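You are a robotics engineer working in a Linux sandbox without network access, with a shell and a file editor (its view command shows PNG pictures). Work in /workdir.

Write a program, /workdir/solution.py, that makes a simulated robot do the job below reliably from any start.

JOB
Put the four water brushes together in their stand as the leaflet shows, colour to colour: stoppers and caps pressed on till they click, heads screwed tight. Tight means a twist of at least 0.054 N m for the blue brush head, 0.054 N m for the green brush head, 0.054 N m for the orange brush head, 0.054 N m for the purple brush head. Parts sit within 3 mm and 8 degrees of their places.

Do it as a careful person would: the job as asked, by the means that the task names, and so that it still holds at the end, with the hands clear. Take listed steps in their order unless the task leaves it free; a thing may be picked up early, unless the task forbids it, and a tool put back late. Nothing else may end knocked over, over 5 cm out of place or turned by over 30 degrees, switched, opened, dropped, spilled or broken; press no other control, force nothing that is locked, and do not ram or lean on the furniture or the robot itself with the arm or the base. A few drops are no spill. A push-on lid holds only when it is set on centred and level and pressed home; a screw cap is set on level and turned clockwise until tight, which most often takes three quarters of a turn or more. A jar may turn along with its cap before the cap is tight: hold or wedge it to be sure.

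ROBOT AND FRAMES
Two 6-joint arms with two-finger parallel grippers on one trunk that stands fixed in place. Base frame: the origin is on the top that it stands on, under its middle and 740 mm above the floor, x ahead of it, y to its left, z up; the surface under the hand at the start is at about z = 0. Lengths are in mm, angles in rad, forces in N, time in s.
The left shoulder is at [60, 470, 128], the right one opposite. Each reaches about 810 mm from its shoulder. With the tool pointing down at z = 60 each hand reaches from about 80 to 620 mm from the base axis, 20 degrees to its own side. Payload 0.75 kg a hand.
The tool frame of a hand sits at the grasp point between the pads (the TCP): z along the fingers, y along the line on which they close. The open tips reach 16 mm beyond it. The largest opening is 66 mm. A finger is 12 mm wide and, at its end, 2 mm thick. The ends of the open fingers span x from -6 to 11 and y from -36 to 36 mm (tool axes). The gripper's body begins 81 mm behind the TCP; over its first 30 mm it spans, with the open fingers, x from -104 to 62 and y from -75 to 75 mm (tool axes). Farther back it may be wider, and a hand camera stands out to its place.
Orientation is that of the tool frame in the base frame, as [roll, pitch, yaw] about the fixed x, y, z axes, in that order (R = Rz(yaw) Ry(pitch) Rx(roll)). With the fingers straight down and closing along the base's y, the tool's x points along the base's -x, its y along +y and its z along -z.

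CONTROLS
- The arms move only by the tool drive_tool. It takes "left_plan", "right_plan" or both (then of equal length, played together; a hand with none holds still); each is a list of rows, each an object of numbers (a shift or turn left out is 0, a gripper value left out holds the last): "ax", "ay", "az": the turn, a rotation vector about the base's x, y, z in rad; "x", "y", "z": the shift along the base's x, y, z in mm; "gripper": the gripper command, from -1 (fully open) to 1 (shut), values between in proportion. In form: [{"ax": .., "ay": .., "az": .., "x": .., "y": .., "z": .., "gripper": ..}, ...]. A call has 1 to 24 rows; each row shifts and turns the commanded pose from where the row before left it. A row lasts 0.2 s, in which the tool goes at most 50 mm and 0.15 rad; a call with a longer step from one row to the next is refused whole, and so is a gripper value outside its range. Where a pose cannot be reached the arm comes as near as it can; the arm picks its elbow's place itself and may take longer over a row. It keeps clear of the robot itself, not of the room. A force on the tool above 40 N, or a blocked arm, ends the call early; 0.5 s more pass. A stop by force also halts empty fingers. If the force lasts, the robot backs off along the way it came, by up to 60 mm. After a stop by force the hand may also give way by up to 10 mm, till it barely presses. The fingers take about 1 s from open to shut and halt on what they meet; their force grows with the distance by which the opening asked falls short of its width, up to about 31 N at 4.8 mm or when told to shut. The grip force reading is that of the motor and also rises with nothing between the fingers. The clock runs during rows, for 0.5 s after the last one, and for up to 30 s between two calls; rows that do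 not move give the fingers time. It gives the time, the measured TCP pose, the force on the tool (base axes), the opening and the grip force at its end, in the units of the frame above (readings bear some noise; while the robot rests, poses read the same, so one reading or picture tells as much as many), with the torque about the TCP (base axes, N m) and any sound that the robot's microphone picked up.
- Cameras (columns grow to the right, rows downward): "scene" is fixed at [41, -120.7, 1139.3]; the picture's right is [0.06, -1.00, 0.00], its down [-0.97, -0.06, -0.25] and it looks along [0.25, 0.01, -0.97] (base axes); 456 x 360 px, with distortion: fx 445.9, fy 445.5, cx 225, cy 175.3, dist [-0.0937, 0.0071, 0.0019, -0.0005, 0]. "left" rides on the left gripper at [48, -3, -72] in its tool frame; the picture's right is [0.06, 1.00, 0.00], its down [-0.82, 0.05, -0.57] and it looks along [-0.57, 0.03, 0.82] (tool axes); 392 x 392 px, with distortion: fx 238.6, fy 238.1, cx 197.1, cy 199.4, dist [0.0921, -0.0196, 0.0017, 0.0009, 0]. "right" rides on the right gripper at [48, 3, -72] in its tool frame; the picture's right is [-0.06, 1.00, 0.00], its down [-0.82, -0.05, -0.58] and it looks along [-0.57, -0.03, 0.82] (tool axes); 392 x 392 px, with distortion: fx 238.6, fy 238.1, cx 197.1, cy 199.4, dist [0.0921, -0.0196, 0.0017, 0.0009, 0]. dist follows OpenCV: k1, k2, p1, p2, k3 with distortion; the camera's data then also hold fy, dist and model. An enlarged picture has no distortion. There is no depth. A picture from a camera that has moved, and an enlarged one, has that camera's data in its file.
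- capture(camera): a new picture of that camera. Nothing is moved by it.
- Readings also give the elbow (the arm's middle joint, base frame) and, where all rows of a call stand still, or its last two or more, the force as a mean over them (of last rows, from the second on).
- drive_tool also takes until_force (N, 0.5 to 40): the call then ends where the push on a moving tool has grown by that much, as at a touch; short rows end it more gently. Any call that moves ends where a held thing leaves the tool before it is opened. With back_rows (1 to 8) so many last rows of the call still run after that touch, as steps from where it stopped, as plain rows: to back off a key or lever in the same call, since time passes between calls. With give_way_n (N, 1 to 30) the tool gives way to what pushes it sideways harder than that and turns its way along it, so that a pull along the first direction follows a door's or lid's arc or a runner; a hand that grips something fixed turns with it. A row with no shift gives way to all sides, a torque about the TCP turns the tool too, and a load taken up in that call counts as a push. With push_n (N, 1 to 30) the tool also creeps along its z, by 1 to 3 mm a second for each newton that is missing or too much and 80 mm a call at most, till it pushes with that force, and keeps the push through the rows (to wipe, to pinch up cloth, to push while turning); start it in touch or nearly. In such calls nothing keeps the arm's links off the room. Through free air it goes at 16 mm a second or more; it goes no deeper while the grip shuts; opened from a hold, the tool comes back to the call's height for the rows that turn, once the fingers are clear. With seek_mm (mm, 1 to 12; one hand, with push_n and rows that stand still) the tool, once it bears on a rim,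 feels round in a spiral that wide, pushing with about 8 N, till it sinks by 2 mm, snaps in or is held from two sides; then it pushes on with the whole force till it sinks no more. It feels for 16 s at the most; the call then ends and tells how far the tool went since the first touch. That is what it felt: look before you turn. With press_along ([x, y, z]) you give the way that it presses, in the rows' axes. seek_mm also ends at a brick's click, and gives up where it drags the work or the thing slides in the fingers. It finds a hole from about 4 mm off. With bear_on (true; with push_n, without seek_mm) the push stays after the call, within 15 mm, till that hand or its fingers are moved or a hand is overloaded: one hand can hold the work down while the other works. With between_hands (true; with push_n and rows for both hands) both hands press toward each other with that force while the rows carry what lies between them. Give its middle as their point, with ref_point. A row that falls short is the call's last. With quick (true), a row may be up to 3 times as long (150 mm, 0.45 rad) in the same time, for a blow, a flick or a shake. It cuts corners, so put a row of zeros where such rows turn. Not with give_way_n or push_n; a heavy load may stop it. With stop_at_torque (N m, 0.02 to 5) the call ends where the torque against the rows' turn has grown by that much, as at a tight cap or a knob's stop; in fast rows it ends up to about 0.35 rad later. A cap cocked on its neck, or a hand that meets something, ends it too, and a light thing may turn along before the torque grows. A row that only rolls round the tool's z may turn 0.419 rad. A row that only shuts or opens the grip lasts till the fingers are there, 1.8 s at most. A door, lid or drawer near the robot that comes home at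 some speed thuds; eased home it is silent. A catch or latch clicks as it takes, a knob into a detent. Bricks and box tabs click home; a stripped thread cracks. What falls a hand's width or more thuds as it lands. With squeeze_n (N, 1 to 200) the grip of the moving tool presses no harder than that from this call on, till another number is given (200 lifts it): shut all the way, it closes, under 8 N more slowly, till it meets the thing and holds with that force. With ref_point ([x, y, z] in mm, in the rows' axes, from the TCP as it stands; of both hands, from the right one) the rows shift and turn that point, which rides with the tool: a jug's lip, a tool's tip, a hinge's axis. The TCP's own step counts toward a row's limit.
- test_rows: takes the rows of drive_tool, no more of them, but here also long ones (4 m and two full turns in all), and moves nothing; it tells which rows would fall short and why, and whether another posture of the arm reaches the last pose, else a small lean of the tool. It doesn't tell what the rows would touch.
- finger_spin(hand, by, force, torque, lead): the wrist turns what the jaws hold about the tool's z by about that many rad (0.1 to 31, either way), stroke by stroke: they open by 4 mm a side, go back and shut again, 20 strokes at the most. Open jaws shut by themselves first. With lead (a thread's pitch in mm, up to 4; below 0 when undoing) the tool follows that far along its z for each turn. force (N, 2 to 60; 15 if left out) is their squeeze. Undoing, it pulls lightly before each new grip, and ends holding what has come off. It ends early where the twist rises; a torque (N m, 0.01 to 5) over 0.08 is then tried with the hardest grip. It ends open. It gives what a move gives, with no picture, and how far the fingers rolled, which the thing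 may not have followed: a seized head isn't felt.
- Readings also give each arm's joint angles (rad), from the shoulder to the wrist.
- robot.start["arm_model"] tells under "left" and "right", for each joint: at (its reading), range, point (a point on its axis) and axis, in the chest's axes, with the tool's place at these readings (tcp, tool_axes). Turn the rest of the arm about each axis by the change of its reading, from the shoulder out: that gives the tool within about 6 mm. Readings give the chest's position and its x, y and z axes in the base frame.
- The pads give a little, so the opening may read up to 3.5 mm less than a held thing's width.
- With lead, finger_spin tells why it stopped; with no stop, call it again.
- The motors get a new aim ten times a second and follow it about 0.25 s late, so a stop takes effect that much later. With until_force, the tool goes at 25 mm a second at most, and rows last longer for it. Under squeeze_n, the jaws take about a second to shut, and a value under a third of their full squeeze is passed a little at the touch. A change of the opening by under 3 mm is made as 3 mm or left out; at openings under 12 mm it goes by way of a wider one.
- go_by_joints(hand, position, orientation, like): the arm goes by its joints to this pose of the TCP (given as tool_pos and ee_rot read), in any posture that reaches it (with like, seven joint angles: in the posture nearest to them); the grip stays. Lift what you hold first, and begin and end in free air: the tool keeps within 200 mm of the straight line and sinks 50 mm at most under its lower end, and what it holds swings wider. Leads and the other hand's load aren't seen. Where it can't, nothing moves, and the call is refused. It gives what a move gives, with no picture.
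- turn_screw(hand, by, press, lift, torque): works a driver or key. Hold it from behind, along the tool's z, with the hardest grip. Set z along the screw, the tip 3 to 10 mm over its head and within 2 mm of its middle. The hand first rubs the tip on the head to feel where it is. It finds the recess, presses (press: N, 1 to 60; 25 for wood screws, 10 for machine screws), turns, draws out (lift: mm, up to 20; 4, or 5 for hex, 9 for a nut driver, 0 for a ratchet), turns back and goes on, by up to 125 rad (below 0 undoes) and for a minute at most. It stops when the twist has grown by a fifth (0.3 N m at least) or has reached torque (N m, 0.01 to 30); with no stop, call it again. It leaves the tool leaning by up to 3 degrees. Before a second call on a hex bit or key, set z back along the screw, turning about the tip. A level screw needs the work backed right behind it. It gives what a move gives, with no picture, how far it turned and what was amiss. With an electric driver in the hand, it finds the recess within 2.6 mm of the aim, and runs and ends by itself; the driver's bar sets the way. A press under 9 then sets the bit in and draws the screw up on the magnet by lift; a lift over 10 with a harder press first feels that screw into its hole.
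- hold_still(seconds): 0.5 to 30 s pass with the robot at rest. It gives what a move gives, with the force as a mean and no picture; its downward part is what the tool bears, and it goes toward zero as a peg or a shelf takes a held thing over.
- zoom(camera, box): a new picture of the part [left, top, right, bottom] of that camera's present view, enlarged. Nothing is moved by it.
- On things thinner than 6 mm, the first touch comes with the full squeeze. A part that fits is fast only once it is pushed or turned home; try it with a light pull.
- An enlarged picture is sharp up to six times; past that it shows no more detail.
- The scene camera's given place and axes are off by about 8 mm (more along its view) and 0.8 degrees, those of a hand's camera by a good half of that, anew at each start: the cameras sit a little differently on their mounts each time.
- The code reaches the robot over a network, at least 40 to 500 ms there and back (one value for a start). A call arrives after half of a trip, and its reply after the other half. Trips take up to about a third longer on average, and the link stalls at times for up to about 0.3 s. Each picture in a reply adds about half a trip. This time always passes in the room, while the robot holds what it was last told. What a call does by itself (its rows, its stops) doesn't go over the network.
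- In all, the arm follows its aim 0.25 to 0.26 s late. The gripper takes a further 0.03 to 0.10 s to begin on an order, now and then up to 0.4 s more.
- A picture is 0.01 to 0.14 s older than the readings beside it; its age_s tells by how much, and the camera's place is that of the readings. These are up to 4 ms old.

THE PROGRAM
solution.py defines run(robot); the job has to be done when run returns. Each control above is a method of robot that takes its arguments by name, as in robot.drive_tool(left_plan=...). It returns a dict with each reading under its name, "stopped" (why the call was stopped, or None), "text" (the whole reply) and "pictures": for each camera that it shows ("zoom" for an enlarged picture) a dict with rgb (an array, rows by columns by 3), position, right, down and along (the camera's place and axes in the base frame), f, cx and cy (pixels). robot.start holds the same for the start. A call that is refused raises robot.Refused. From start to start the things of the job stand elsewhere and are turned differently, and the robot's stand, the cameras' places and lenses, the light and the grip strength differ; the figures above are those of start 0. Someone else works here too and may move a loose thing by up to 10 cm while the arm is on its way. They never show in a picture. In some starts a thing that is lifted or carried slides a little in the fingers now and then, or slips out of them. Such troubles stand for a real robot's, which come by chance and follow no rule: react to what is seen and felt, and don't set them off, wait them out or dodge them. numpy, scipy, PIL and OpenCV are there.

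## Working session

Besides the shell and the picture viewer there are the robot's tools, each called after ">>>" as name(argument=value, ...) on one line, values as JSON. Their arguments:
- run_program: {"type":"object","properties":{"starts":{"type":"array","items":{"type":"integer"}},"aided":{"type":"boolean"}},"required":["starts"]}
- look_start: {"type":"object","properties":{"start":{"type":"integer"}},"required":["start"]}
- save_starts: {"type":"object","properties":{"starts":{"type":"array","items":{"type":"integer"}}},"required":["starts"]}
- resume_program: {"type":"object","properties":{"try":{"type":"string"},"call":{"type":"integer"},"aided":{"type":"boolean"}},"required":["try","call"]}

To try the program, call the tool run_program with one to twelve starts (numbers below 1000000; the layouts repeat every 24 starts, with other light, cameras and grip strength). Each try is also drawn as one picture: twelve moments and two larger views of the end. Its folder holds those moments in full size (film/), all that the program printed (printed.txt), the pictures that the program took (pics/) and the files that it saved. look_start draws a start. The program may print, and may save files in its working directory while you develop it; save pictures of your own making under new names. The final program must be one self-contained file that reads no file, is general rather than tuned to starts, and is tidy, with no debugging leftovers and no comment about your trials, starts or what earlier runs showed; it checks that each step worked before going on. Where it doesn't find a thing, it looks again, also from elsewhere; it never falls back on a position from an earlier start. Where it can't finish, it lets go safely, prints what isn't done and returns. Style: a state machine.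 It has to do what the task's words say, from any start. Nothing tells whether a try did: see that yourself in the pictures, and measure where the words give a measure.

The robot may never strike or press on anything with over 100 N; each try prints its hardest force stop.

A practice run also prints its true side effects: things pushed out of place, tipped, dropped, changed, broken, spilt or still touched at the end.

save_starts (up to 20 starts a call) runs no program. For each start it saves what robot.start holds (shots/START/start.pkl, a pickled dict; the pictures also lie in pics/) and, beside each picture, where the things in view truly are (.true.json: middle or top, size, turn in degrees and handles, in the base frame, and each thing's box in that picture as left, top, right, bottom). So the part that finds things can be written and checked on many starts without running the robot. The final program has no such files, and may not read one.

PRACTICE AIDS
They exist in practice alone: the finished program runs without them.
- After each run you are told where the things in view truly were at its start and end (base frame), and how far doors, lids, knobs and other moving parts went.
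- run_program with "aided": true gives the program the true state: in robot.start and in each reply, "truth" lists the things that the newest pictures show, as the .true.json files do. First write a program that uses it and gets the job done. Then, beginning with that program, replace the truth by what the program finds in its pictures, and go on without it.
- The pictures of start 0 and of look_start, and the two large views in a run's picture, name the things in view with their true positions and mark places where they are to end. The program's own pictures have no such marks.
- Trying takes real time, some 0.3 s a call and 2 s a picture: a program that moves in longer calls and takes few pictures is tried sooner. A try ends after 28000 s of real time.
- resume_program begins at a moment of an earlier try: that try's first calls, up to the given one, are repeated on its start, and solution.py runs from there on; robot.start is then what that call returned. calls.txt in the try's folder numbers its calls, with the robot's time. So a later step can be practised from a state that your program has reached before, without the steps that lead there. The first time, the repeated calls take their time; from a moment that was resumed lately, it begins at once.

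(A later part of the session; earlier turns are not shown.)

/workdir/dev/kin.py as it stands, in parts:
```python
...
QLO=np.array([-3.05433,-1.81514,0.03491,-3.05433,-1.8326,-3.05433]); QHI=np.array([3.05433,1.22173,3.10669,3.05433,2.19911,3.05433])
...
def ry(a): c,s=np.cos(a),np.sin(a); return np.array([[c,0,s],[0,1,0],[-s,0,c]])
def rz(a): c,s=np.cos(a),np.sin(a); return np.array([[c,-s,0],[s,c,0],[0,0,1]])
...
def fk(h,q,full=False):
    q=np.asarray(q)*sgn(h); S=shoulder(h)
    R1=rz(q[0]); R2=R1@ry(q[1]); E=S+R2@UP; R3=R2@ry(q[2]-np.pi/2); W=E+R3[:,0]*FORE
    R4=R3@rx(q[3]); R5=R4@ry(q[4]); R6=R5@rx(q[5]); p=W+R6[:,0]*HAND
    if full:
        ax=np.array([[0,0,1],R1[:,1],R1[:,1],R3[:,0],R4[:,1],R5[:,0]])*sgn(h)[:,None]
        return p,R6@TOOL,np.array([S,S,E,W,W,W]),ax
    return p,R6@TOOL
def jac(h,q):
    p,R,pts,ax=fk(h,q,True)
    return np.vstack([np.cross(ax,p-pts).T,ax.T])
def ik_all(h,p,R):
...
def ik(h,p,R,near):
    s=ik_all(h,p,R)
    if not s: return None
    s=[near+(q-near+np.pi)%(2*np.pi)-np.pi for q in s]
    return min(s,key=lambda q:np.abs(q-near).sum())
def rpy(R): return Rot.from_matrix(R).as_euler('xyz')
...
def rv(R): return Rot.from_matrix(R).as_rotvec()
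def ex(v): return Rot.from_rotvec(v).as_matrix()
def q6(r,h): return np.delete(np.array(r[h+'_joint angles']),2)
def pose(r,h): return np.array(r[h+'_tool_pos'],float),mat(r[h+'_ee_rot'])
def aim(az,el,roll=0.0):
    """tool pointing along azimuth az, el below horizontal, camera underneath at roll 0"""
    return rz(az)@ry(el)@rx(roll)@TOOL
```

```bash
cd /workdir; d=$(ls -d runs/* | tail -1); echo $d; cut -c1-220 $d/printed.txt | tr '\n' ' '; cat > dev/t2.py <<E
import pickle,sys,cv2; sys.path.insert(0,'/workdir/dev')
from kin import *
np.set_printoptions(precision=1,suppress=True,linewidth=200)
L=pickle.load(open('$d/log.pkl','rb'))
q0=L[0]['qc']
for e in L:
    h=e['h']; q=ik(h,*pose(e,h),q6(e,h)); tau=jac(h,q).T@np.r_[np.array(e[h+'_contact_force'])/1000,e[h+'_moment']]
    print(e['tag'],'cmd',(e['qc']-q0)*1000 if e['tag']!='pose' else e['qc'],'q-qc',(q-e['qc'])*1000,'tau',np.round(tau*10,1))
ims=[e['pic']['rgb'][...,::-1] for e in L if 'pic' in e]
while len(ims)%5: ims.append(ims[0]*0)
cv2.imwrite('my/m.png',np.vstack([np.hstack(ims[i:i+5]) for i in range(0,len(ims),5)]))
E
python3 dev/t2.py
```

```text
runs/006_start0
pic 0.8234355449676514 pic 0.6679713726043701 pic 0.7968490123748779 pic 0.8678038120269775 pic 0.7101237773895264 pic 0.7129406929016113 pic 0.8764753341674805 pic 0.8107583522796631 pic 0.6013686656951904 pic 0.5435962677001953 pic 0.5313496589660645 pic 0.6900632381439209 pic 0.9245178699493408 pic 0.5915036201477051 pic 0.5625510215759277 pic 0.5045406818389893 pic 0.7153172492980957 pic 0.5287675857543945 pic 0.547551155090332 pic 0.526768684387207 go cmd [0. 0. 0. 0. 0. 0.] q-qc [ -4.5  22.6  -3.4 -15.2   7.6   8.9] tau [ -9.7  -0.4 -27.7   4.1 -14.1  -0.3]
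j0 cmd [30.  0.  0.  0.  0.  0.] q-qc [-4.2 22.9  5.4 -4.4  0.  -0.1] tau [-7.9 10.4 -4.2 -0.  -8.2  0.6]
j0 cmd [25.  0.  0.  0.  0.  0.] q-qc [ 0.6 21.4  6.4 -5.   5.6  0.5] tau [-4.9 12.8  3.  -0.3 -4.9  1.3]
j0 cmd [20.  0.  0.  0.  0.  0.] q-qc [ 5.1 21.9  6.  -3.1  0.6 -1.4] tau [ -5.5   9.1 -14.7   3.3 -10.3   0.6]
j0 cmd [15.  0.  0.  0.  0.  0.] q-qc [ 6.  22.1  6.2 -5.4  2.1 -1.3] tau [ -8.3  13.8 -11.    1.6 -12.5   0.6]
j0 cmd [10.  0.  0.  0.  0.  0.] q-qc [ 4.7 21.4  5.3 -0.9  1.9 -3.6] tau [ -3.3   3.1 -22.6   4.2 -11.4  -0.6]
j0 cmd [-30.   0.   0.   0.   0.   0.] q-qc [ 1.3 19.7  7.5  0.5  5.5 -3.7] tau [ -4.    7.1 -10.4   1.2  -7.2  -0.1]
j0 cmd [-25.   0.   0.   0.   0.   0.] q-qc [-4.6 20.3  6.6  2.5  2.3 -5.1] tau [ -9.1   7.6 -20.4   5.1 -12.8   1.5]
j0 cmd [-20.   0.   0.   0.   0.   0.] q-qc [-8.9 18.7  6.6  1.   3.6 -5.5] tau [-11.3   7.1 -11.3   1.4 -11.1   0.7]
j0 cmd [-15.   0.   0.   0.   0.   0.] q-qc [-5.8 18.1  6.9 -0.3 -0.9 -3.5] tau [-15.7   2.3 -23.9   2.4 -15.   -0.6]
j0 cmd [-10.   0.   0.   0.   0.   0.] q-qc [-6.9 18.5  6.5 -0.4 -0.8 -3.5] tau [ -9.6   4.7 -14.6   2.6 -10.7   0.9]
j0 cmd [0. 0. 0. 0. 0. 0.] q-qc [-5.4 18.4  7.3 -0.2 -3.3 -3. ] tau [-15.9   6.2 -19.3   1.8 -14.1   0.1]
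j1 cmd [ 0. 30.  0.  0.  0.  0.] q-qc [-4.9  1.6  6.1 -3.7  5.6 -3.6] tau [ -1.9 -10.9  -7.4   0.1   0.   -1.3]
j1 cmd [ 0. 25.  0.  0.  0.  0.] q-qc [-5.   6.4  6.8 -6.2  5.6 -2. ] tau [ 0.7 -4.7  2.6  0.2  2.3  0.3]
j1 cmd [ 0. 20.  0.  0.  0.  0.] q-qc [-5.1 11.4  6.8 -7.3  1.4  0.3] tau [ -6.2  -5.4 -20.4   3.   -8.5  -0.3]
j1 cmd [ 0. 15.  0.  0.  0.  0.] q-qc [ -4.1  15.5   7.2 -10.7   2.    3.1] tau [-6.9  7.9  2.  -1.9 -4.7 -0.3]
j1 cmd [ 0. 10.  0.  0.  0.  0.] q-qc [-3.8 20.8  7.  -1.8 -0.3 -1.4] tau [-7.9  7.5 -9.9 -0.1 -9.3 -0.5]
j1 cmd [  0. -30.   0.   0.   0.   0.] q-qc [-3.2 22.9  6.3 -1.7 -1.   1.6] tau [ -9.8   4.9 -19.7   1.7 -12.4  -0.6]
j1 cmd [  0. -25.   0.   0.   0.   0.] q-qc [-2.3 17.2  8.6  2.  -5.5 -2.7] tau [-10.6   3.4 -24.8   3.3 -13.7  -0.3]
j1 cmd [  0. -20.   0.   0.   0.   0.] q-qc [-3.5 12.5  9.4 -6.2  0.3 -3.6] tau [ 4.1  4.2 16.7 -5.2  6.3 -1.7]
j1 cmd [  0. -15.   0.   0.   0.   0.] q-qc [-4.1  7.9  9.1  0.4  1.5 -5.6] tau [ 1.5 -2.7  5.6 -0.9  3.9 -0. ]
j1 cmd [  0. -10.   0.   0.   0.   0.] q-qc [-3.5  5.2  7.4 -8.2  1.8  3.3] tau [-2.  -8.9  3.2 -1.9  4.5 -0.5]
j1 cmd [ 0. -0.  0.  0.  0.  0.] q-qc [-3.   3.6  8.6 -3.6 -2.3 -0.5] tau [ -1.5 -13.4  -7.9   0.1   1.1  -1.2]
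j2 cmd [ 0. -0. 30.  0.  0.  0.] q-qc [-2.7  5.9  2.4 -1.  -5.1 -3. ] tau [ -7.2  -8.9 -14.3   3.3  -4.3   0.8]
j2 cmd [ 0. -0. 25.  0.  0.  0.] q-qc [-1.1  5.1  8.7 -5.6 -7.3  2.9] tau [-1.5 -5.1  2.1 -0.3  1.3  0. ]
j2 cmd [ 0. -0. 20.  0.  0.  0.] q-qc [-1.4  4.6 13.  -8.1 -1.2  9.7] tau [ 2.4 -5.1 14.4 -3.6  8.2 -0.4]
j2 cmd [ 0. -0. 15.  0.  0.  0.] q-qc [-0.7  6.4 14.6 -9.6 -0.8 12.2] tau [ 7.3  0.5 24.4 -4.2 12.2  0. ]
j2 cmd [ 0. -0. 10.  0.  0.  0.] q-qc [ -2.    7.   13.8 -11.5   2.5  11.6] tau [ 8.   4.7 26.5 -4.4 12.2 -0. ]
j2 cmd [  0.  -0. -30.   0.   0.   0.] q-qc [-1.5  7.2 15.1 -4.6  3.9 -0.5] tau [ 8.8  0.7 26.8 -4.4 13.3  0.4]
j2 cmd [  0.  -0. -25.   0.   0.   0.] q-qc [-0.9  7.1  9.5 -5.4  4.1 -1.3] tau [ 4.1 -8.1  6.3 -1.1  7.  -0. ]
j2 cmd [  0.  -0. -20.   0.   0.   0.] q-qc [-1.9  7.8  4.3 -7.5  0.4  5.7] tau [-5.3 -3.3 -6.8  1.2 -2.3 -0.1]
j2 cmd [  0.  -0. -15.   0.   0.   0.] q-qc [-2.2  8.6  4.  -5.4 -2.5  1. ] tau [ -7.2  -6.7 -15.9   2.3  -6.    0.2]
j2 cmd [  0.  -0. -10.   0.   0.   0.] q-qc [-1.5  7.7  2.  -6.2 -2.5  2.6] tau [ -6.   -9.7 -20.6   3.1  -7.9  -0.7]
j2 cmd [ 0. -0. -0.  0.  0.  0.] q-qc [-1.4  7.7  6.8 -1.3 -2.8 -2.2] tau [ -3.6  -4.8 -14.6   3.4  -5.9   0.2]
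j3 cmd [ 0. -0. -0. 90.  0.  0.] q-qc [-1.3  7.6  7.8 -8.6  0.3 -3. ] tau [ 3.8 -7.   5.  -2.4  4.8 -1.3]
j3 cmd [ 0. -0. -0. 75.  0.  0.] q-qc [-1.2  8.2  6.  -0.4  4.5  0.4] tau [ 1.9 -2.8  0.   0.8  0.9  0.1]
j3 cmd [ 0. -0. -0. 60.  0.  0.] q-qc [-2.5  7.3  7.  -2.6  2.9  2.4] tau [ 1.1 -3.6 -3.5  2.6  1.2  1.2]
j3 cmd [ 0. -0. -0. 45.  0.  0.] q-qc [-1.6  8.2  6.5 -5.3  4.2  0.2] tau [ 2.3  2.2  4.1 -0.5  1.  -0.2]
j3 cmd [ 0. -0. -0. 30.  0.  0.] q-qc [-1.6  7.5  7.7  7.  -0.3 -4.2] tau [ -1.5  -5.7 -10.2   3.2  -1.8   1. ]
j3 cmd [  0.  -0.  -0. -90.   0.   0.] q-qc [-1.3  8.4  6.4  4.7 -0.3 -1.4] tau [-2.1 -2.5 -6.6  3.3 -2.3  1.8]
j3 cmd [  0.  -0.  -0. -75.   0.   0.] q-qc [-2.2  8.6  7.  -5.8  2.1 -4.3] tau [-2.2 -3.5  1.6 -3.2  0.5 -1.9]
j3 cmd [  0.  -0.  -0. -60.   0.   0.] q-qc [-2.1  7.6  7.6 -2.2  1.6 -3.3] tau [ 3.5 -6.1 -2.8  1.   1.5  0.1]
j3 cmd [  0.  -0.  -0. -45.   0.   0.] q-qc [-1.3  8.7  6.6 -2.1  2.1 -1.4] tau [  1.5 -10.7  -7.1   2.1   0.8   0.3]
j3 cmd [  0.  -0.  -0. -30.   0.   0.] q-qc [ -1.7   8.6   6.7 -12.2   4.    4.3] tau [-0.8  0.4  3.5 -3.   0.3 -1.7]
j3 cmd [ 0. -0. -0.  0.  0.  0.] q-qc [-1.1  8.   5.6 -8.4  3.7  0.2] tau [ 0.9 -4.  -0.2 -1.3  1.7 -0.8]
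j4 cmd [ 0. -0. -0.  0. 90.  0.] q-qc [-1.2  8.8  6.3 -2.5 -1.6  0.1] tau [-3.  -0.1  0.9 -0.2 -1.3  0.7]
j4 cmd [ 0. -0. -0.  0. 75.  0.] q-qc [-2.1  8.3  6.1 -5.7  1.8  2.7] tau [ -3.   -8.3 -10.    1.4  -2.1  -0.4]
j4 cmd [ 0. -0. -0.  0. 60.  0.] q-qc [-1.8  8.4  6.1 -9.8  6.7  3. ] tau [ 0.8 -0.1 10.8 -2.4  6.2 -0.3]
j4 cmd [ 0. -0. -0.  0. 45.  0.] q-qc [-1.4  8.6  6.3 -6.8  1.5  2.8] tau [-0.1 -7.5 -6.4  0.8  0.6 -0.5]
j4 cmd [ 0. -0. -0.  0. 30.  0.] q-qc [-1.5  8.5  6.2 -1.6  9.1 -3.4] tau [ 0.3 -6.3 -5.4  1.1  0.8 -0.1]
j4 cmd [  0.  -0.  -0.   0. -90.   0.] q-qc [-1.3  8.1  7.5  1.3  6.  -2.1] tau [ -2.5  -9.5 -21.7   3.8  -6.3  -0.1]
j4 cmd [  0.  -0.  -0.   0. -75.   0.] q-qc [-1.7  7.   8.  -3.5 -0.4 -2.1] tau [-1.9 -6.2 -0.   0.5  0.4  0.9]
j4 cmd [  0.  -0.  -0.   0. -60.   0.] q-qc [-1.8  9.2  6.  -7.8 -0.3  4.5] tau [-8.7 -5.3 -7.4  1.2 -4.7  1. ]
j4 cmd [  0.  -0.  -0.   0. -45.   0.] q-qc [ -0.9   8.    6.4 -13.8  -3.1  11.4] tau [-4.5  2.8 -0.3 -0.4 -3.1  0.1]
j4 cmd [  0.  -0.  -0.   0. -30.   0.] q-qc [ -1.1   8.3   6.6 -11.    0.6   5.9] tau [ 1.   7.8  8.4 -1.5  1.2 -0.1]
j4 cmd [ 0. -0. -0.  0.  0.  0.] q-qc [-1.8  8.2  6.6 -3.7 -1.  -2.3] tau [-4.1  0.3 -4.4  0.3 -4.2 -0.2]
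j5 cmd [ 0. -0. -0.  0.  0. 90.] q-qc [ -1.4   7.5   8.6   0.7   2.7 -14.9] tau [ 2.5 -3.4 -9.9  0.1 -3.5 -2.1]
j5 cmd [ 0. -0. -0.  0.  0. 75.] q-qc [-1.4  8.1  7.1 -8.9  2.8 13.3] tau [-1.8 -3.7 -4.6  2.9 -0.3  1.7]
j5 cmd [ 0. -0. -0.  0.  0. 60.] q-qc [-2.1  8.5  6.9 -4.8  2.8  8.5] tau [ -3.5  -4.1 -10.6   1.7  -3.5   0.2]
j5 cmd [ 0. -0. -0.  0.  0. 45.] q-qc [-2.1  8.3  7.1 -9.2  4.1 11.9] tau [-2.3  0.4  1.  -1.3  0.7 -0.4]
j5 cmd [ 0. -0. -0.  0.  0. 30.] q-qc [-1.6  8.5  6.6 -8.2  4.2  6.4] tau [-2.8  3.8 -0.6 -0.3 -1.8 -0.2]
j5 cmd [  0.  -0.  -0.   0.   0. -90.] q-qc [-2.5  8.8  6.8 -3.5  4.1 11.4] tau [-1.5 -1.  -1.   1.8  0.7  1.4]
j5 cmd [  0.  -0.  -0.   0.   0. -75.] q-qc [-2.4  8.7  6.5 -7.3  5.7  4.4] tau [-1.8  0.7  5.8 -1.5  2.7 -0.2]
j5 cmd [  0.  -0.  -0.   0.   0. -60.] q-qc [-1.8  7.9  7.6 -7.6  4.8 -3.6] tau [ 0.7 -4.6 -6.1 -0.6 -2.2 -1.9]
j5 cmd [  0.  -0.  -0.   0.   0. -45.] q-qc [-1.4  8.1  7.1 -6.   2.4 -7.8] tau [ -2.2  -7.  -11.4  -0.2  -2.9  -2.1]
j5 cmd [  0.  -0.  -0.   0.   0. -30.] q-qc [-2.   8.5  6.7 -5.6  1.4  1.5] tau [-1.3  1.8  4.6 -1.4  0.5 -0.3]
j5 cmd [ 0. -0. -0.  0.  0.  0.] q-qc [-1.6  7.9  7.4 -8.6  8.8 -6.5] tau [ 3.1 -4.3  4.2 -2.7  3.2 -1.8]
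pose cmd [ 1.1  0.5  1.1  0.   1.5 -0.5] q-qc [-5.2  8.4 18.2  1.8 -1.7 -5.1] tau [-5.7 12.1 44.5 -1.6 31.5 -0.7]
pose cmd [ 1.1  0.5  1.1 -0.   1.5  0.3] q-qc [-4.  10.8 15.5 -2.5 -3.7 -7. ] tau [ 1.4 -0.7  6.2 -0.2  6.4 -0.8]
pose cmd [ 1.1  0.5  1.1 -0.   1.5  1.1] q-qc [-3.8 12.8  9.5  0.2  6.  -9.6] tau [-0.9 15.8 44.6 -2.2 29.7 -1.5]
pose cmd [ 1.1  0.5  1.1  0.   1.5 -1.3] q-qc [-4.3 12.4 10.1  0.3  3.   2.4] tau [ 0.1  7.2 33.6  0.9 24.7  0.7]
pose cmd [ 1.   0.3  1.6  0.4  0.8 -0.8] q-qc [ 4.8 32.5 -1.1 -5.3  7.2 -2.3] tau [ -4.1   4.7 -32.2   0.4 -21.7  -1.8]
pose cmd [ 0.9  0.2  2.  -1.6 -0.6  1.1] q-qc [  6.8  26.4   5.    8.8   9.1 -12.5] tau [ -8.   15.6 -19.3   4.2  11.1  -0.5]
pose cmd [ 1.3  0.2  2.   1.6 -0.7 -1.1] q-qc [ -7.7  25.3   6.4 -11.9   7.9  13. ] tau [  2.1  20.5 -15.4  -4.6   9.2  -0.2]
pose cmd [ 1.1  0.1  2.  -0.1  0.2  0.1] q-qc [  4.   24.9  18.4  16.4   1.7 -19.6] tau [-2.5 29.5 23.2 -0.1  7.4 -0.1]
pose cmd [ 0.8  0.3  2.1 -1.1 -0.8  0.7] q-qc [ 3.9  5.7  0.7 -4.   7.1 -4.3] tau [  8.5 -13.8 -11.9   1.9  -5.   -0.4]
pose cmd [0.9 0.2 1.8 0.8 0.7 2. ] q-qc [-4.9 25.1 16.  -4.9  3.6 -0.2] tau [-0.6 28.1 26.7 -5.5  4.6 -0.1]
pose cmd [ 1.1  0.2  1.8  0.4  0.7 -0.7] q-qc [-4.7  7.4 16.9 -4.8  1.6  6.2] tau [ 0.3  2.8 30.  -1.2 16.4  1.7]
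pose cmd [ 0.8  0.4  1.5  0.4  0.9 -0.9] q-qc [  1.8   9.5  15.9 -10.6   1.6   6. ] tau [11.3 12.3 41.3 -3.7 24.6  0.3]
pose cmd [ 0.7  0.   1.9  0.5  0.9 -1.1] q-qc [  7.2  26.2  -1.9 -12.5   4.9   7.4] tau [ -4.9   2.9 -29.5   3.5 -19.6   0.2]
pose cmd [ 0.3 -0.2  2.2  0.4  1.  -1.5] q-qc [ 5.  15.8  2.9 -0.5 -4.1  7.5] tau [ -3.2  -3.2 -34.1   7.9 -20.    1.7]
pose cmd [ 0.6 -0.3  2.3 -0.3  0.8  0.8] q-qc [-5.4 18.7 -0.1  6.5  6.1 -6.4] tau [ -2.7  -0.5 -20.2  -3.3 -11.4  -0.4]
pose cmd [ 0.8  0.3  1.8  0.3  0.8 -0.9] q-qc [-4.9  7.8 15.5 -5.   1.1  5.2] tau [ 0.3  7.5 34.9 -4.  18.6  0.2]
pose cmd [ 1.1  0.1  2.1  0.3  0.6 -0.7] q-qc [-4.1 24.  -0.5  1.9  4.2 -4.2] tau [ -4.8   3.1 -27.1   0.4 -15.8  -0.6]
pose cmd [ 0.7  0.1  2.1  0.4  0.8 -1.2] q-qc [ 6.9 23.1  7.1 -6.5  0.7  6.3] tau [ 1.4 11.2 -8.5  1.1 -9.7  0.3]
pose cmd [ 0.5  0.4  1.7  0.4  1.  -1.3] q-qc [ 4.2  8.  13.6 -3.6  1.7  7.5] tau [11.5  6.  35.   0.4 21.2  1.5]
```

View /workdir/my/m.png

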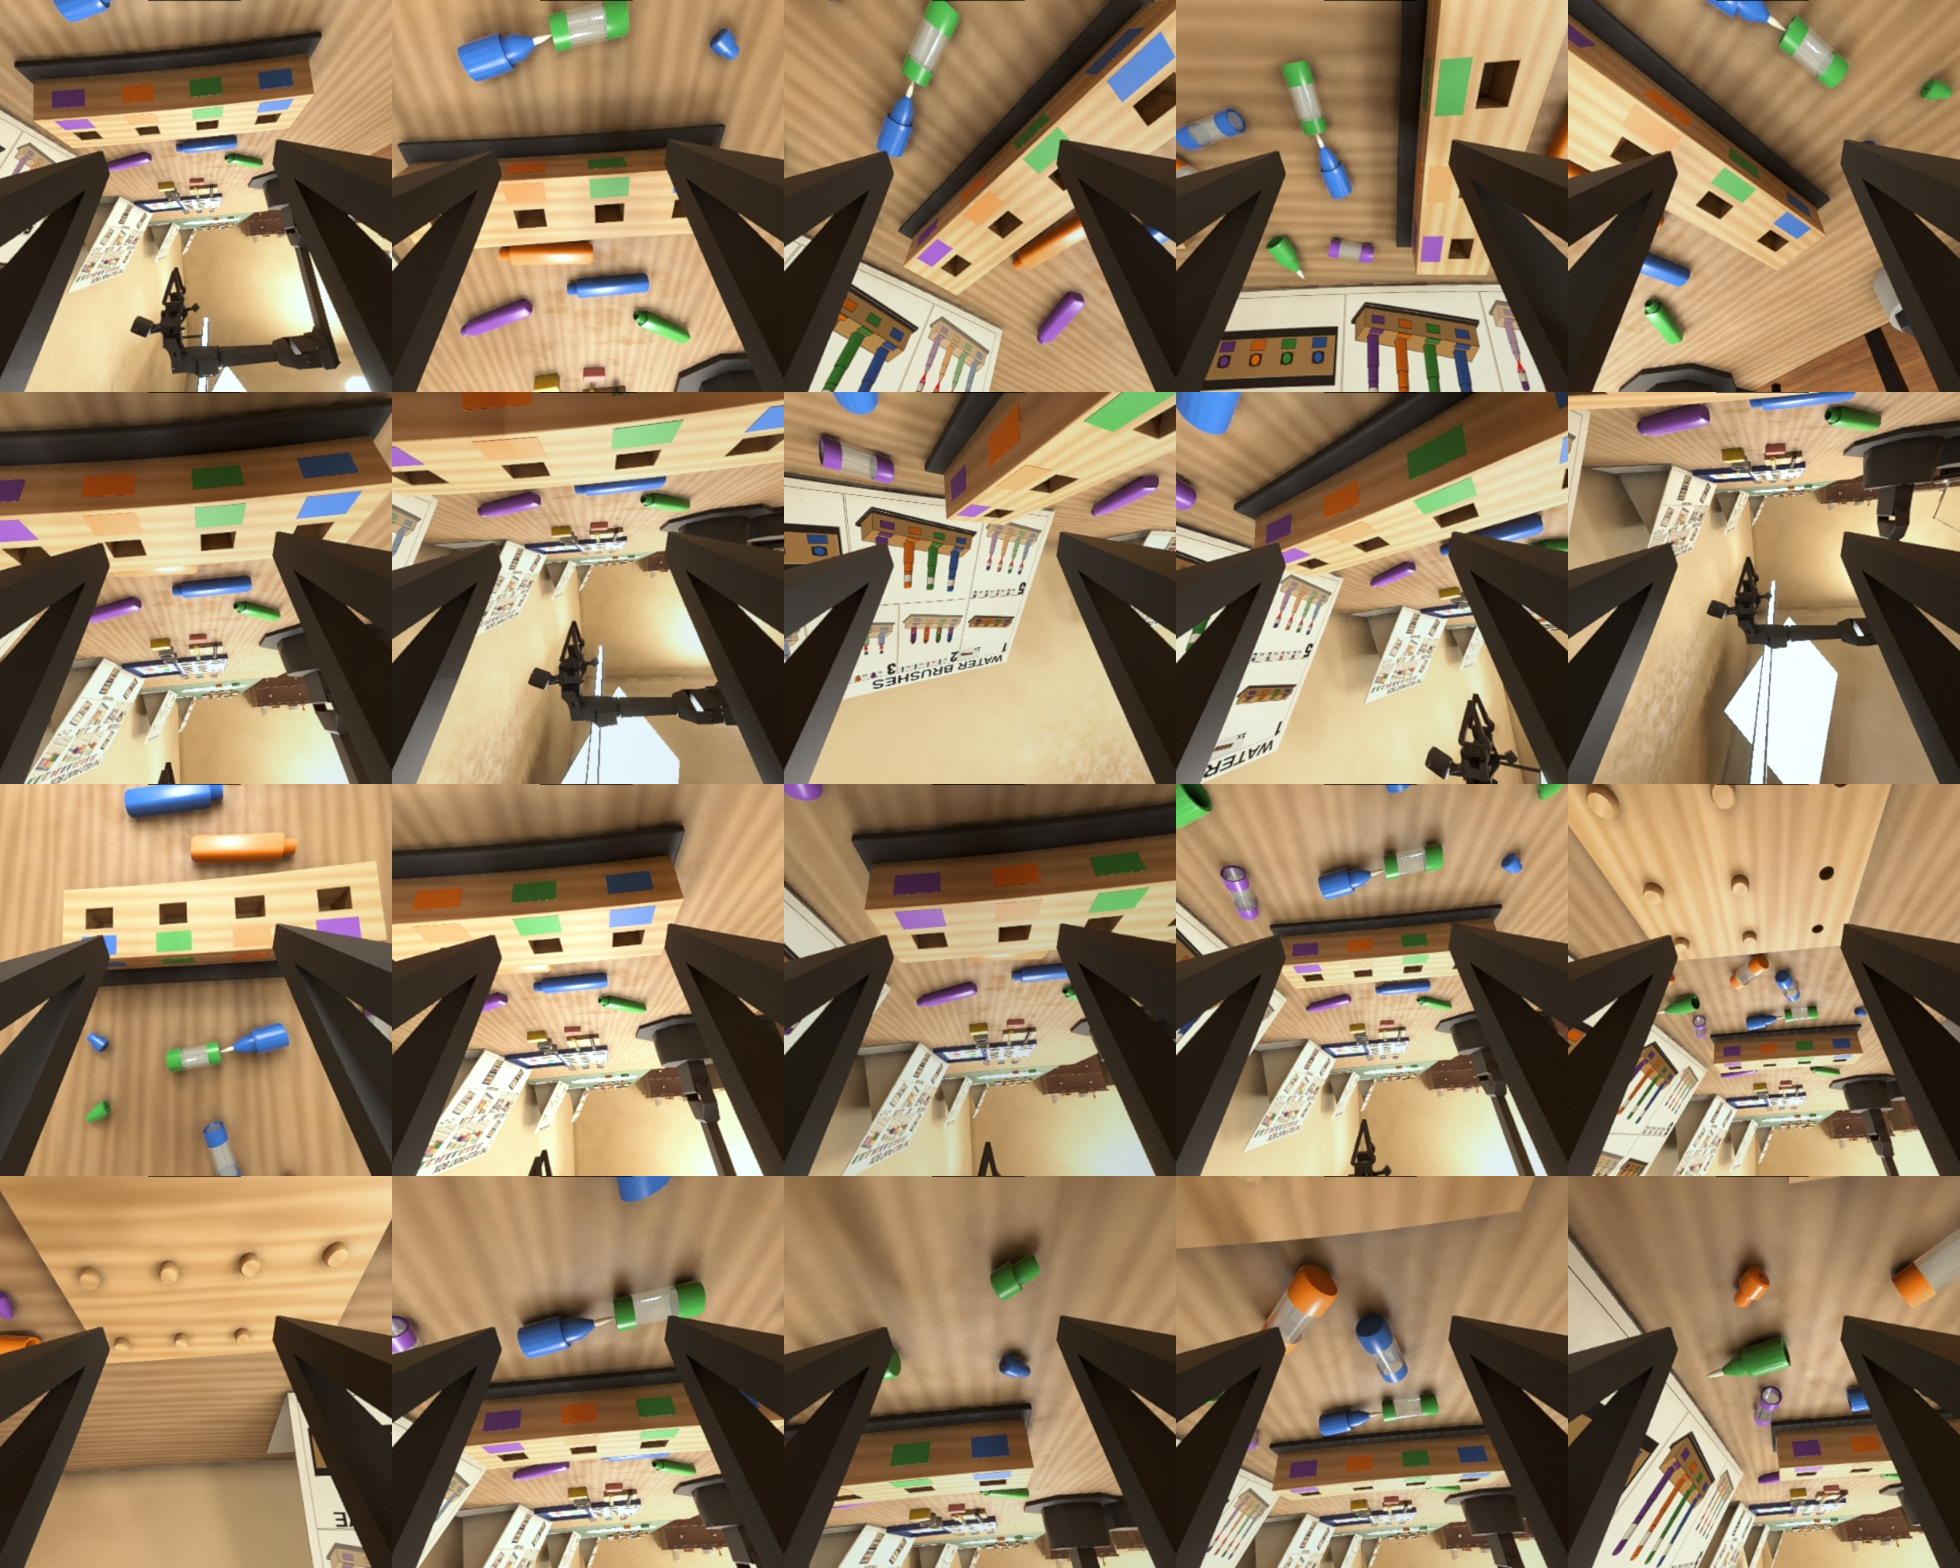

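```bash
cd /workdir; cat > dev/vis0.py <<'E'
import numpy as np, cv2
from kin import *
class Cam:
    def __init__(s,pic):
        s.rgb=np.asarray(pic['rgb']); s.img=s.rgb.astype(np.float32)
        R=np.array([pic['right'],pic['down'],pic['along']],float).T
        U,_,V=np.linalg.svd(R); s.R=U@V; s.p=np.array(pic['position'],float)
        s.f=np.array([pic['f'],pic.get('fy',pic['f'])],float); s.c=np.array([pic['cx'],pic['cy']],float)
        s.k=np.array(pic.get('dist',[0]*5),float); s.h,s.w=s.rgb.shape[:2]
    def pix(s,X):
        z=np.maximum(X[...,2],1e-3); x=X[...,0]/z; y=X[...,1]/z; r=np.minimum(x*x+y*y,2.0); k=s.k
        d=1+r*(k[0]+r*(k[1]+r*k[4]))
        return np.stack([x*d+2*k[2]*x*y+k[3]*(r+2*x*x),y*d+k[2]*(r+2*y*y)+2*k[3]*x*y],-1)*s.f+s.c
    def project(s,P,R=None,p=None):
        return s.pix((P-(s.p if p is None else p))@(s.R if R is None else R))
    def sample(s,im,uv):
        sh=uv.shape[:-1]; m=uv.reshape(-1,sh[-1],2).astype(np.float32)
        o=cv2.remap(im,m[...,0],m[...,1],cv2.INTER_LINEAR,borderMode=cv2.BORDER_REPLICATE)
        return o.reshape(sh+im.shape[2:])
E
cat > dev/ba1.py <<'E'
import pickle,sys,cv2; sys.path.insert(0,'/workdir/dev')
from vis0 import *
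from scipy.optimize import least_squares
np.set_printoptions(precision=2,suppress=True,linewidth=200)
L=[e for e in pickle.load(open(sys.argv[1],'rb')) if 'pic' in e]
SP=np.array(eval(sys.argv[2])); SR=rz(np.radians(SP[2])); Sp=np.array([SP[0],SP[1],0])
G0=dict(hx=11.5,hy=9,hc=0,px=14,p0=-27,p1=-12,bw=29,s0=18,s1=34,bl=125,pl=125,pw=45,ph=6,pitch=60,top=46)
names=list(G0)
def feat(img):
    R,G,B=[img[...,i]+8 for i in range(3)]; S=R+G+B
    return [ (B-R)/S*300, (2*G-R-B)/S*300, (R-B)/S*300*1.5, (B-G)/S*400, -np.log(S)*60]
def model(g):
    E=[]
    def rect(c,a,b,cls,nrm,n=(6,4)):
        c,a,b=map(np.array,(c,a,b))
        for u,v,k in((a,b,n[0]),(b,a,n[1])):
            for sg in(1,-1):
                for t in np.linspace(-.7,.7,k): E.append(np.r_[c+u*t+sg*v,u/np.linalg.norm(u),-sg*v/np.linalg.norm(v),nrm,cls])
    for i in range(4):
        x=(i-1.5)*g['pitch']
        rect([x,g['hc'],g['top']],[g['hx'],0,0],[0,g['hy'],0],4,[0,0,1])
        rect([x,(g['p0']+g['p1'])/2,g['top']],[g['px'],0,0],[0,(g['p1']-g['p0'])/2,0],i,[0,0,1])
        rect([x,-g['bw'],(g['s0']+g['s1'])/2],[g['px'],0,0],[0,0,(g['s1']-g['s0'])/2],i,[0,-1,0])
    for x in np.linspace(-110,110,20):
        E.append(np.r_[x,-g['bw'],g['ph'],1,0,0,0,-1,0,0,-1,0,4])
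        E.append(np.r_[x,-g['pw'],0,1,0,0,0,0,1,0,-1,0,4])
        E.append(np.r_[x,-g['bw'],g['top'],1,0,0,0,0,-1,0,-.7,.0,4])
    for sg in(1,-1):
        for y in np.linspace(-42,-32,4): E.append(np.r_[sg*g['pl'],y,g['ph'],0,1,0,-sg,0,0,-sg*.3,0,0,4])
    E=np.array(E); return E[:,:3]@SR.T+Sp,E[:,3:6]@SR.T,E[:,6:9]@SR.T,E[:,9:12]@SR.T,E[:,12].astype(int)
def cpose(c,x): return c.R@ex(x[3:]/100), c.p+c.R@x[:3]
def match(c,x,M,S):
    P,T,I,N,cl=M; R,p=cpose(c,x)
    u=c.project(P,R,p); t=c.project(P+T*.1,R,p)-u; n=np.c_[t[:,1],-t[:,0]]; n/=np.linalg.norm(n,axis=1)[:,None]+1e-12
    n*=-np.sign(((c.project(P+I*.1,R,p)-u)*n).sum(1))[:,None]
    v=p-P; v/=np.linalg.norm(v,axis=1)[:,None]
    ok=((v*N).sum(1)>.1)&(u>4).all(1)&(u<387).all(1)&(((P-p)@R)[:,2]>20)
    ok&=c.sample(c.fing,u[None])[0]<.1
    s=np.arange(-S-1,S+1.01,.5); uv=u[:,None]+n[:,None]*s[None,:,None]
    F=np.stack([c.sample(f,uv) for f in c.F])[cl,np.arange(len(cl))]
    D=F[:,:-2]-F[:,2:]; k=np.argmax(D[:,2:-2],1)+2; i=np.arange(len(k)); w=np.stack([np.maximum(D[i,k+d],0) for d in range(-2,3)],1)
    o=s[1:-1][k]+(w@np.arange(-2,3))/(w.sum(1)+1e-9)*.5
    ok&=D[i,k]>6
    return ok,u+n*o[:,None],n
cams=[Cam(e['pic']) for e in L]
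fing=(np.max([c.img.max(2) for c in cams],0)<125).astype(np.uint8); fing=cv2.dilate(fing,np.ones((9,9))).astype(np.float32)
M=model(G0); X=[]
for c in cams:
    c.F=feat(cv2.GaussianBlur(c.img,(0,0),.5)); c.fing=fing
    P,T,I,N,cl=M; best=None
    Fb=[cv2.GaussianBlur(f,(0,0),1.5) for f in c.F]
    for a in np.arange(-9,9.1,1):
      for b in np.arange(-9,9.1,1):
        x=np.array([0,0,0,a,b,0]); R,p=cpose(c,x); u=c.project(P+I*2.5,R,p); u2=c.project(P-I*2.5,R,p)
        ok=(u>0).all(1)&(u<391).all(1)&(((p-P)*N).sum(1)>0)&(c.sample(fing,u[None])[0]<.1)
        i=np.arange(len(cl)); d=np.stack([c.sample(f,u[None])[0]-c.sample(f,u2[None])[0] for f in Fb])[cl,i]
        sc=np.clip(d[ok],-30,30).sum()
        if best is None or sc>best[0]: best=(sc,x)
    x=best[1].astype(float)
    for S in(8,6,4,3,2):
        ok,uo,n=match(c,x,M,S)
        x=least_squares(lambda x:np.r_[((c.project(P[ok],*cpose(c,x))-uo[ok])*n[ok]).sum(1),x*.02],x,loss='cauchy',f_scale=S/4).x
    X.append(x)
X=np.array(X); g=np.array([G0[k] for k in names],float); free=[i for i,k in enumerate(names) if k not in('pitch','top','hc','bl')]
for S in(5,4,3,2,2):
    M=model(dict(zip(names,g))); mm=[match(c,x,M,S) for c,x in zip(cams,X)]
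    def res(z):
        gg=g.copy(); gg[free]=z[:len(free)]; key=gg.tobytes()
        if key not in cache: cache[key]=model(dict(zip(names,gg)))[0]
        P=cache[key]; Z=z[len(free):].reshape(-1,6)
        return np.concatenate([((c.project(P[ok],*cpose(c,x))-uo[ok])*n[ok]).sum(1) for c,x,(ok,uo,n) in zip(cams,Z,mm)]+[Z.ravel()*.01])
    cache={}
    r=least_squares(res,np.r_[g[free],X.ravel()],loss='cauchy',f_scale=S/5,max_nfev=25); g[free]=r.x[:len(free)]; X=r.x[len(free):].reshape(-1,6)
print(dict(zip(names,np.round(g,2).tolist())),np.median(np.abs(r.fun)))
ims=[]; out=[]
for e,c,x,(ok,uo,n) in zip(L,cams,X,mm):
    R,p=cpose(c,x); tp,tR=pose(e,e['h']); dR=R@c.R.T; dt=p+dR@(tp-c.p)-tp
    print(ok.sum(),'q',q6(e,e['h']),'rot w(deg)',np.degrees(rv(dR)),'tool',np.degrees(tR.T@rv(dR)),'dTCP w',dt,'tool',tR.T@dt)
    out.append(dict(h=e['h'],q=q6(e,e['h']),qc=e['qc'],tp=tp,tR=tR,R=R,p=p,R0=c.R,p0=c.p,n=ok.sum()))
    im=c.rgb[...,::-1].copy()
    for u in c.project(M[0][ok],R,p): cv2.circle(im,tuple(np.round(u).astype(int)),1,(0,0,255),-1)
    ims.append(im)
pickle.dump(out,open(sys.argv[1][:-4]+'_ba.pkl','wb'))
while len(ims)%5: ims.append(ims[0]*0)
cv2.imwrite('my/m.png',np.vstack([np.hstack(ims[i:i+5]) for i in range(0,len(ims),5)]))
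E
time python3 dev/ba1.py runs/006_start0/log.pkl "[312,25,-1]"
```

```text
{'hx': 10.77, 'hy': 8.18, 'hc': 0.0, 'px': 13.89, 'p0': -30.89, 'p1': -14.82, 'bw': 34.14, 's0': 20.25, 's1': 35.8, 'bl': 125.0, 'pl': 123.31, 'pw': 47.25, 'ph': 8.18, 'pitch': 60.0, 'top': 46.0} 0.1495190751073576
308 q [ 0.76 -0.01  2.08  0.89  0.72 -1.4 ] rot w(deg) [ 1.54  1.4  -0.72] tool [-0.53 -1.56  1.47] dTCP w [ 1.65 -6.02  5.17] tool [ 0.78 -1.55 -7.92]
173 q [ 1.07  0.54  1.15  0.    1.48 -0.51] rot w(deg) [ 0.67  2.33 -0.16] tool [-2.33 -0.67  0.1 ] dTCP w [-2.04 -5.98 -0.66] tool [5.97 2.03 0.82]
274 q [ 1.07  0.54  1.15 -0.    1.48  0.28] rot w(deg) [ 0.6   2.41 -0.12] tool [-2.13  1.27  0.06] dTCP w [ 1.05 -5.42 -0.46] tool [ 3.09 -4.56  0.56]
186 q [1.07 0.54 1.15 0.   1.48 1.06] rot w(deg) [ 0.54  2.03 -0.2 ] tool [-0.55  2.03  0.14] dTCP w [ 3.69 -6.67 -1.28] tool [-3.67 -6.66  1.39]
225 q [ 1.07  0.54  1.15 -0.    1.48 -1.28] rot w(deg) [ 0.46  2.33 -0.1 ] tool [-1.34 -1.96  0.04] dTCP w [-3.9  -8.85 -0.13] tool [3.56 8.99 0.37]
242 q [ 0.97  0.33  1.64  0.4   0.82 -0.82] rot w(deg) [ 0.6   1.86 -0.58] tool [-1.36 -0.63  1.37] dTCP w [ 0.55 -6.47  2.89] tool [ 4.35 -0.43 -5.61]
147 q [ 0.86  0.27  2.   -1.55 -0.59  1.13] rot w(deg) [ 0.7   0.42 -2.17] tool [ 1.63 -0.72  1.49] dTCP w [11.07 -8.64  4.78] tool [  0.31 -11.02  -9.93]
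166 q [ 1.31  0.27  2.    1.59 -0.66 -1.13] rot w(deg) [-0.18  1.49 -1.38] tool [0.87 1.4  1.2 ] dTCP w [  5.79 -10.37  -2.8 ] tool [  2.62 -11.83   1.39]
217 q [ 1.09  0.17  1.98 -0.08  0.25  0.1 ] rot w(deg) [-0.32  1.46 -1.48] tool [0.17 1.   1.84] dTCP w [ 5.04 -9.39 -0.05] tool [ 4.25 -9.   -3.79]
18 q [ 0.81  0.28  2.11 -1.12 -0.84  0.69] rot w(deg) [-2.88  6.79  1.01] tool [-2.82  2.85  6.27] dTCP w [18.69 -2.18 -3.84] tool [  4.36 -18.67  -1.11]
215 q [0.89 0.18 1.82 0.78 0.68 1.97] rot w(deg) [ 1.34  1.62 -0.61] tool [0.79 1.35 1.52] dTCP w [  7.07 -11.83  -0.86] tool [-9.12  7.1  -7.55]
197 q [ 1.06  0.19  1.81  0.37  0.74 -0.73] rot w(deg) [ 0.18  1.89 -0.68] tool [-1.33 -0.18  1.5 ] dTCP w [ 0.55 -6.52  2.14] tool [ 4.7  -0.58 -5.  ]
209 q [ 0.83  0.41  1.48  0.43  0.93 -0.94] rot w(deg) [ 1.09  1.9  -0.36] tool [-1.51 -1.09  1.21] dTCP w [ 0.5  -5.99  3.32] tool [ 3.68 -0.45 -5.78]
217 q [ 0.69  0.05  1.9   0.49  0.94 -1.12] rot w(deg) [ 1.43  1.74 -0.39] tool [-1.35 -1.45  1.15] dTCP w [-0.21 -5.01  4.6 ] tool [ 2.21  0.33 -6.43]
276 q [ 0.26 -0.14  2.2   0.39  1.04 -1.5 ] rot w(deg) [ 1.63  1.19 -0.65] tool [-0.91 -1.63  0.99] dTCP w [ 0.14 -1.4   7.63] tool [-1.25 -0.02 -7.66]
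0 q [ 0.6  -0.25  2.31 -0.26  0.84  0.75] rot w(deg) [0. 0. 0.] tool [0. 0. 0.] dTCP w [ 0.  0. -0.] tool [-0.  0.  0.]
206 q [ 0.84  0.29  1.8   0.31  0.84 -0.91] rot w(deg) [ 0.99  1.88 -0.84] tool [-1.52 -0.98  1.39] dTCP w [-0.32 -5.21  2.05] tool [ 4.27  0.31 -3.62]
167 q [ 1.06  0.14  2.1   0.28  0.64 -0.71] rot w(deg) [ 0.22  1.7  -1.28] tool [-1.2  -0.23  1.75] dTCP w [ 0.24 -6.71  1.06] tool [ 6.02 -0.22 -3.16]
280 q [ 0.67  0.11  2.11  0.39  0.77 -1.17] rot w(deg) [ 0.88  1.63 -1.08] tool [-1.2  -0.91  1.52] dTCP w [-0.08 -4.3   4.15] tool [ 2.75  0.19 -5.31]
126 q [ 0.51  0.39  1.67  0.37  0.96 -1.25] rot w(deg) [ 1.39  1.57 -0.95] tool [-1.18 -1.41  1.39] dTCP w [-0.25 -5.67  5.35] tool [ 3.6   0.36 -6.91]
real	0m28.427s
user	0m43.060s
sys	0m0.296s
```

```bash
cd /workdir; cat > dev/fit1.py <<'E'
import pickle,sys; sys.path.insert(0,'/workdir/dev')
from kin import *
from scipy.optimize import least_squares
np.set_printoptions(precision=2,suppress=True,linewidth=200)
D=[d for d in pickle.load(open(sys.argv[1],'rb')) if d['n']>100]
def grav(h,q):
    p,R,pts,ax=fk(h,q,True); S,E,W=pts[0],pts[2],pts[3]
    ms=[(0.9,(S+E)/2+0.25*(E-S),1),(0.75,(E+W)/2,2),(0.9,W+R[:,2]*85,5)]
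    t=np.zeros(6)
    for m,c,j in ms:
        for k in range(j+1): t[k]+=ax[k]@np.cross((c-pts[k])/1000,[0,0,-9.81*m])
    return t
for d in D:
    d['qq']=ik(d['h'],d['tp'],d['tR'],d['q']); d['g']=grav(d['h'],d['qq'])
def res(z,show=False,use=(1,1,1)):
    o=[]
    for d in D:
        h=d['h']; q=d['qq']; dq=z[:6]/1000+use[0]*z[6:12]*d['g']/1000+use[1]*z[12:18]*np.tanh(d['g']/0.1)/1000
        p,R=fk(h,q+dq); cR=d['tR'].T@d['R0']; cp=d['tR'].T@(d['p0']-d['tp'])
        Rc=R@cR@ex(z[18:21]/1000); pc=p+R@(cp+z[21:24])
        A=rz(z[26]/1000); c=np.array([312,25,0]); Rt=A@d['R']; pt=A@(d['p']-c)+c+[z[24],z[25],0]
        er=rv(Rt@Rc.T); ep=(pt+Rt[:,2]*120)-(pc+Rc[:,2]*120)
        if show: print(np.degrees(er),ep)
        o+=[er*150,ep]
    return np.r_[np.concatenate(o),z[:6]/100,z[6:18]/50,z[18:21]/20,z[21:24]/10,z[24:26]/8,z[26]/20]
for use in [(0,0),(1,0),(1,1)]:
    r=least_squares(res,np.zeros(27),kwargs=dict(use=use),loss='soft_l1'); print(use,np.sqrt(np.mean(r.fun**2)),r.x)
res(r.x,True,use)
E
python3 dev/fit1.py runs/006_start0/log_ba.pkl
```

```text
(0, 0) 0.4938982183359249 [-19.48   3.38  -0.39  40.94  12.14 -14.57   0.    -0.    -0.    -0.     0.    -0.    -0.     0.    -0.     0.    -0.     0.    -0.14   0.48  -0.69  -3.58   2.48  -1.1    0.3    6.72  -6.76]
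(1, 0) 0.47931905238498146 [-19.67   1.29  -2.02  40.64  11.1  -15.01  -0.     0.2    0.72  -4.22   3.36   0.    -0.    -0.     0.     0.     0.     0.     0.22   0.74  -0.55  -3.53   2.45  -1.11   0.28   6.54  -6.65]
(1, 1) 0.4767025523936315 [-19.76   1.33  -2.76  40.85  10.78 -15.32  -0.     0.17   1.06  -4.68  -1.77  -0.     0.     0.35  -0.69  -0.02   1.75   0.     0.43   0.63  -0.64  -3.52   2.45  -1.11   0.32   6.59  -6.57]
[ 0.2  -0.02  0.05] [-0.57 -0.07 -0.54]
[ 0.23 -0.12 -0.07] [-0.06 -0.04 -0.32]
[ 0.16 -0.06 -0.03] [-0.21 -0.23  0.09]
[ 0.06 -0.44 -0.11] [-0.18  0.13 -0.53]
[ 0.02 -0.11 -0.01] [-0.23 -0.24 -0.  ]
[-0.03 -0.09  0.01] [0.03 0.03 0.2 ]
[-0.05  0.01  0.18] [ 0.25  0.4  -0.09]
[ 0.07 -0.28 -0.21] [-0.01 -0.32 -0.25]
[-0.17 -0.11 -0.09] [ 0.12 -0.09 -0.13]
[ 0.29 -0.03  0.04] [ 0.2   0.18 -0.44]
[-0.23 -0.06  0.02] [-0.   -0.05 -0.39]
[0.1  0.03 0.05] [0.06 0.42 0.27]
[0.09 0.08 0.12] [-0.06 -0.12  0.41]
[-0.34  0.25  0.15] [0.14 0.77 3.23]
[0.13 0.   0.02] [ 0.01  0.48 -0.18]
[-0.06 -0.13 -0.09] [ 0.34 -0.65 -0.88]
[-0.29  0.07  0.03] [0.18 0.09 0.93]
[-0.18  0.11 -0.16] [-0.06 -0.84  2.15]
```

```bash
cd /workdir
cat > solution.py <<'E'
import sys; sys.path.insert(0,'/workdir/dev')
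import numpy as np, time, pickle
from kin import *
OFF=np.array([-19.5,3.4,-0.4,40.9,12.1,-14.6])/1000
def run(robot):
    log=[]
    CR=np.array([[-0.06,0.998,0],[-0.817,-0.049,-0.574],[-0.574,-0.035,0.818]]).T; CP=np.array([44.4,5.5,-71.1])
    def look(h,tgt,dist,az,el,tag,half=None,up=0.2):
        # camera looks at tgt from direction (az, el below horizontal), target 'up' above picture centre
        best=None
        for roll in np.arange(0,360,15):
            R=aim(*np.radians([az,el,roll])); d=R[:,2]
            Rt=R@ry(np.radians(35-np.degrees(up)))
            p=np.array(tgt)-d*dist-Rt@CP
            for q in ik_all(h,p,Rt):
                if (q>QLO+.1).all() and (q<QHI-.1).all() and (p+Rt@[0,0,16])[2]>35 and min((p+Rt@[x,y,-81])[2] for x in(-104,62) for y in(-75,75))>55:
                    c=abs(q[3])+.5*abs(q[5])+3*(1+Rt[2,2])
                    if best is None or c<best[0]: best=(c,q)
        if best is None: print('no',tag); return
        q=best[1]-(OFF if h=='right' else 0)-np.array([0,12,8,0,0,0])/1000; p,R=fk(h,q)
        r=robot.go_by_joints(hand=h,position=[float(x) for x in p],orientation=[float(x) for x in rpy(R)],like=[float(x) for x in np.insert(q,2,0)])
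        r=robot.hold_still(seconds=0.5)
        e={k:v for k,v in r.items() if k not in('pictures','text')}; e.update(tag=tag,h=h,qc=q)
        if half:
            cy=199-238*np.tan(up); c=robot.zoom(camera=h,box=[197-half,max(cy-half,0),197+half,cy+half]); e['pic']=dict(c['pictures']['zoom'])
        else: e['pic']=dict(robot.capture(camera=h)['pictures'][h])
        log.append(e)
    h='right'
    robot.drive_tool(right_plan=[dict(z=20)]*2)
    look(h,[338,-76,10],150,0,90,'bhead',65)
    look(h,[288,-86,9],150,0,90,'gcap',55)
    look(h,[288,-86,9],150,0,60,'gcap',55)
    look(h,[202,-127,6],140,0,90,'gstop',35)
    look(h,[202,-127,6],140,60,60,'gstop',35)
    look(h,[307,-162,9],150,0,90,'bcap',55)
    look(h,[307,-162,9],150,110,55,'bcap',55)
    look(h,[307,-162,9],150,-70,55,'bcap',55)
    look(h,[448,-136,10],150,0,90,'ghead',65)
    look(h,[448,-136,10],150,18,45,'ghead',65)
    look(h,[397,-500,8],150,0,90,'ohead',65)
    look(h,[246,-458,8],150,0,90,'phead',65)
    look(h,[330,-320,14],260,0,90,'board',None)
    look(h,[282,25,46],150,0,90,'hole',65)
    look(h,[345,106,8],170,90,75,'obarrel',95)
    robot.go_by_joints(hand='right',position=[400,-400,250],orientation=[3.14,0,3.14])
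    h='left'
    robot.drive_tool(left_plan=[dict(z=20)]*2)
    look(h,[282,168,8],160,0,90,'bbarrel',95)
    look(h,[320,168,8],150,180,55,'bbarrel',65)
    look(h,[312,25,46],260,-90,90,'stand',None)
    look(h,[312,25,46],260,-90,55,'stand',None)
    robot.go_by_joints(hand='left',position=[350,150,250],orientation=[3.14,0,3.14])
    robot.go_by_joints(hand='right',position=[350,-180,230],orientation=[float(x) for x in rpy(aim(np.pi/2,np.radians(45)))])
    log.append(dict(robot.hold_still(seconds=0.5),tag='hand',h='right',pictures=None,pic=dict(robot.zoom(camera='right',box=[100,130,300,330])['pictures']['zoom'])))
    pickle.dump(log,open('log.pkl','wb'))
E
```

```text
(no output)
```

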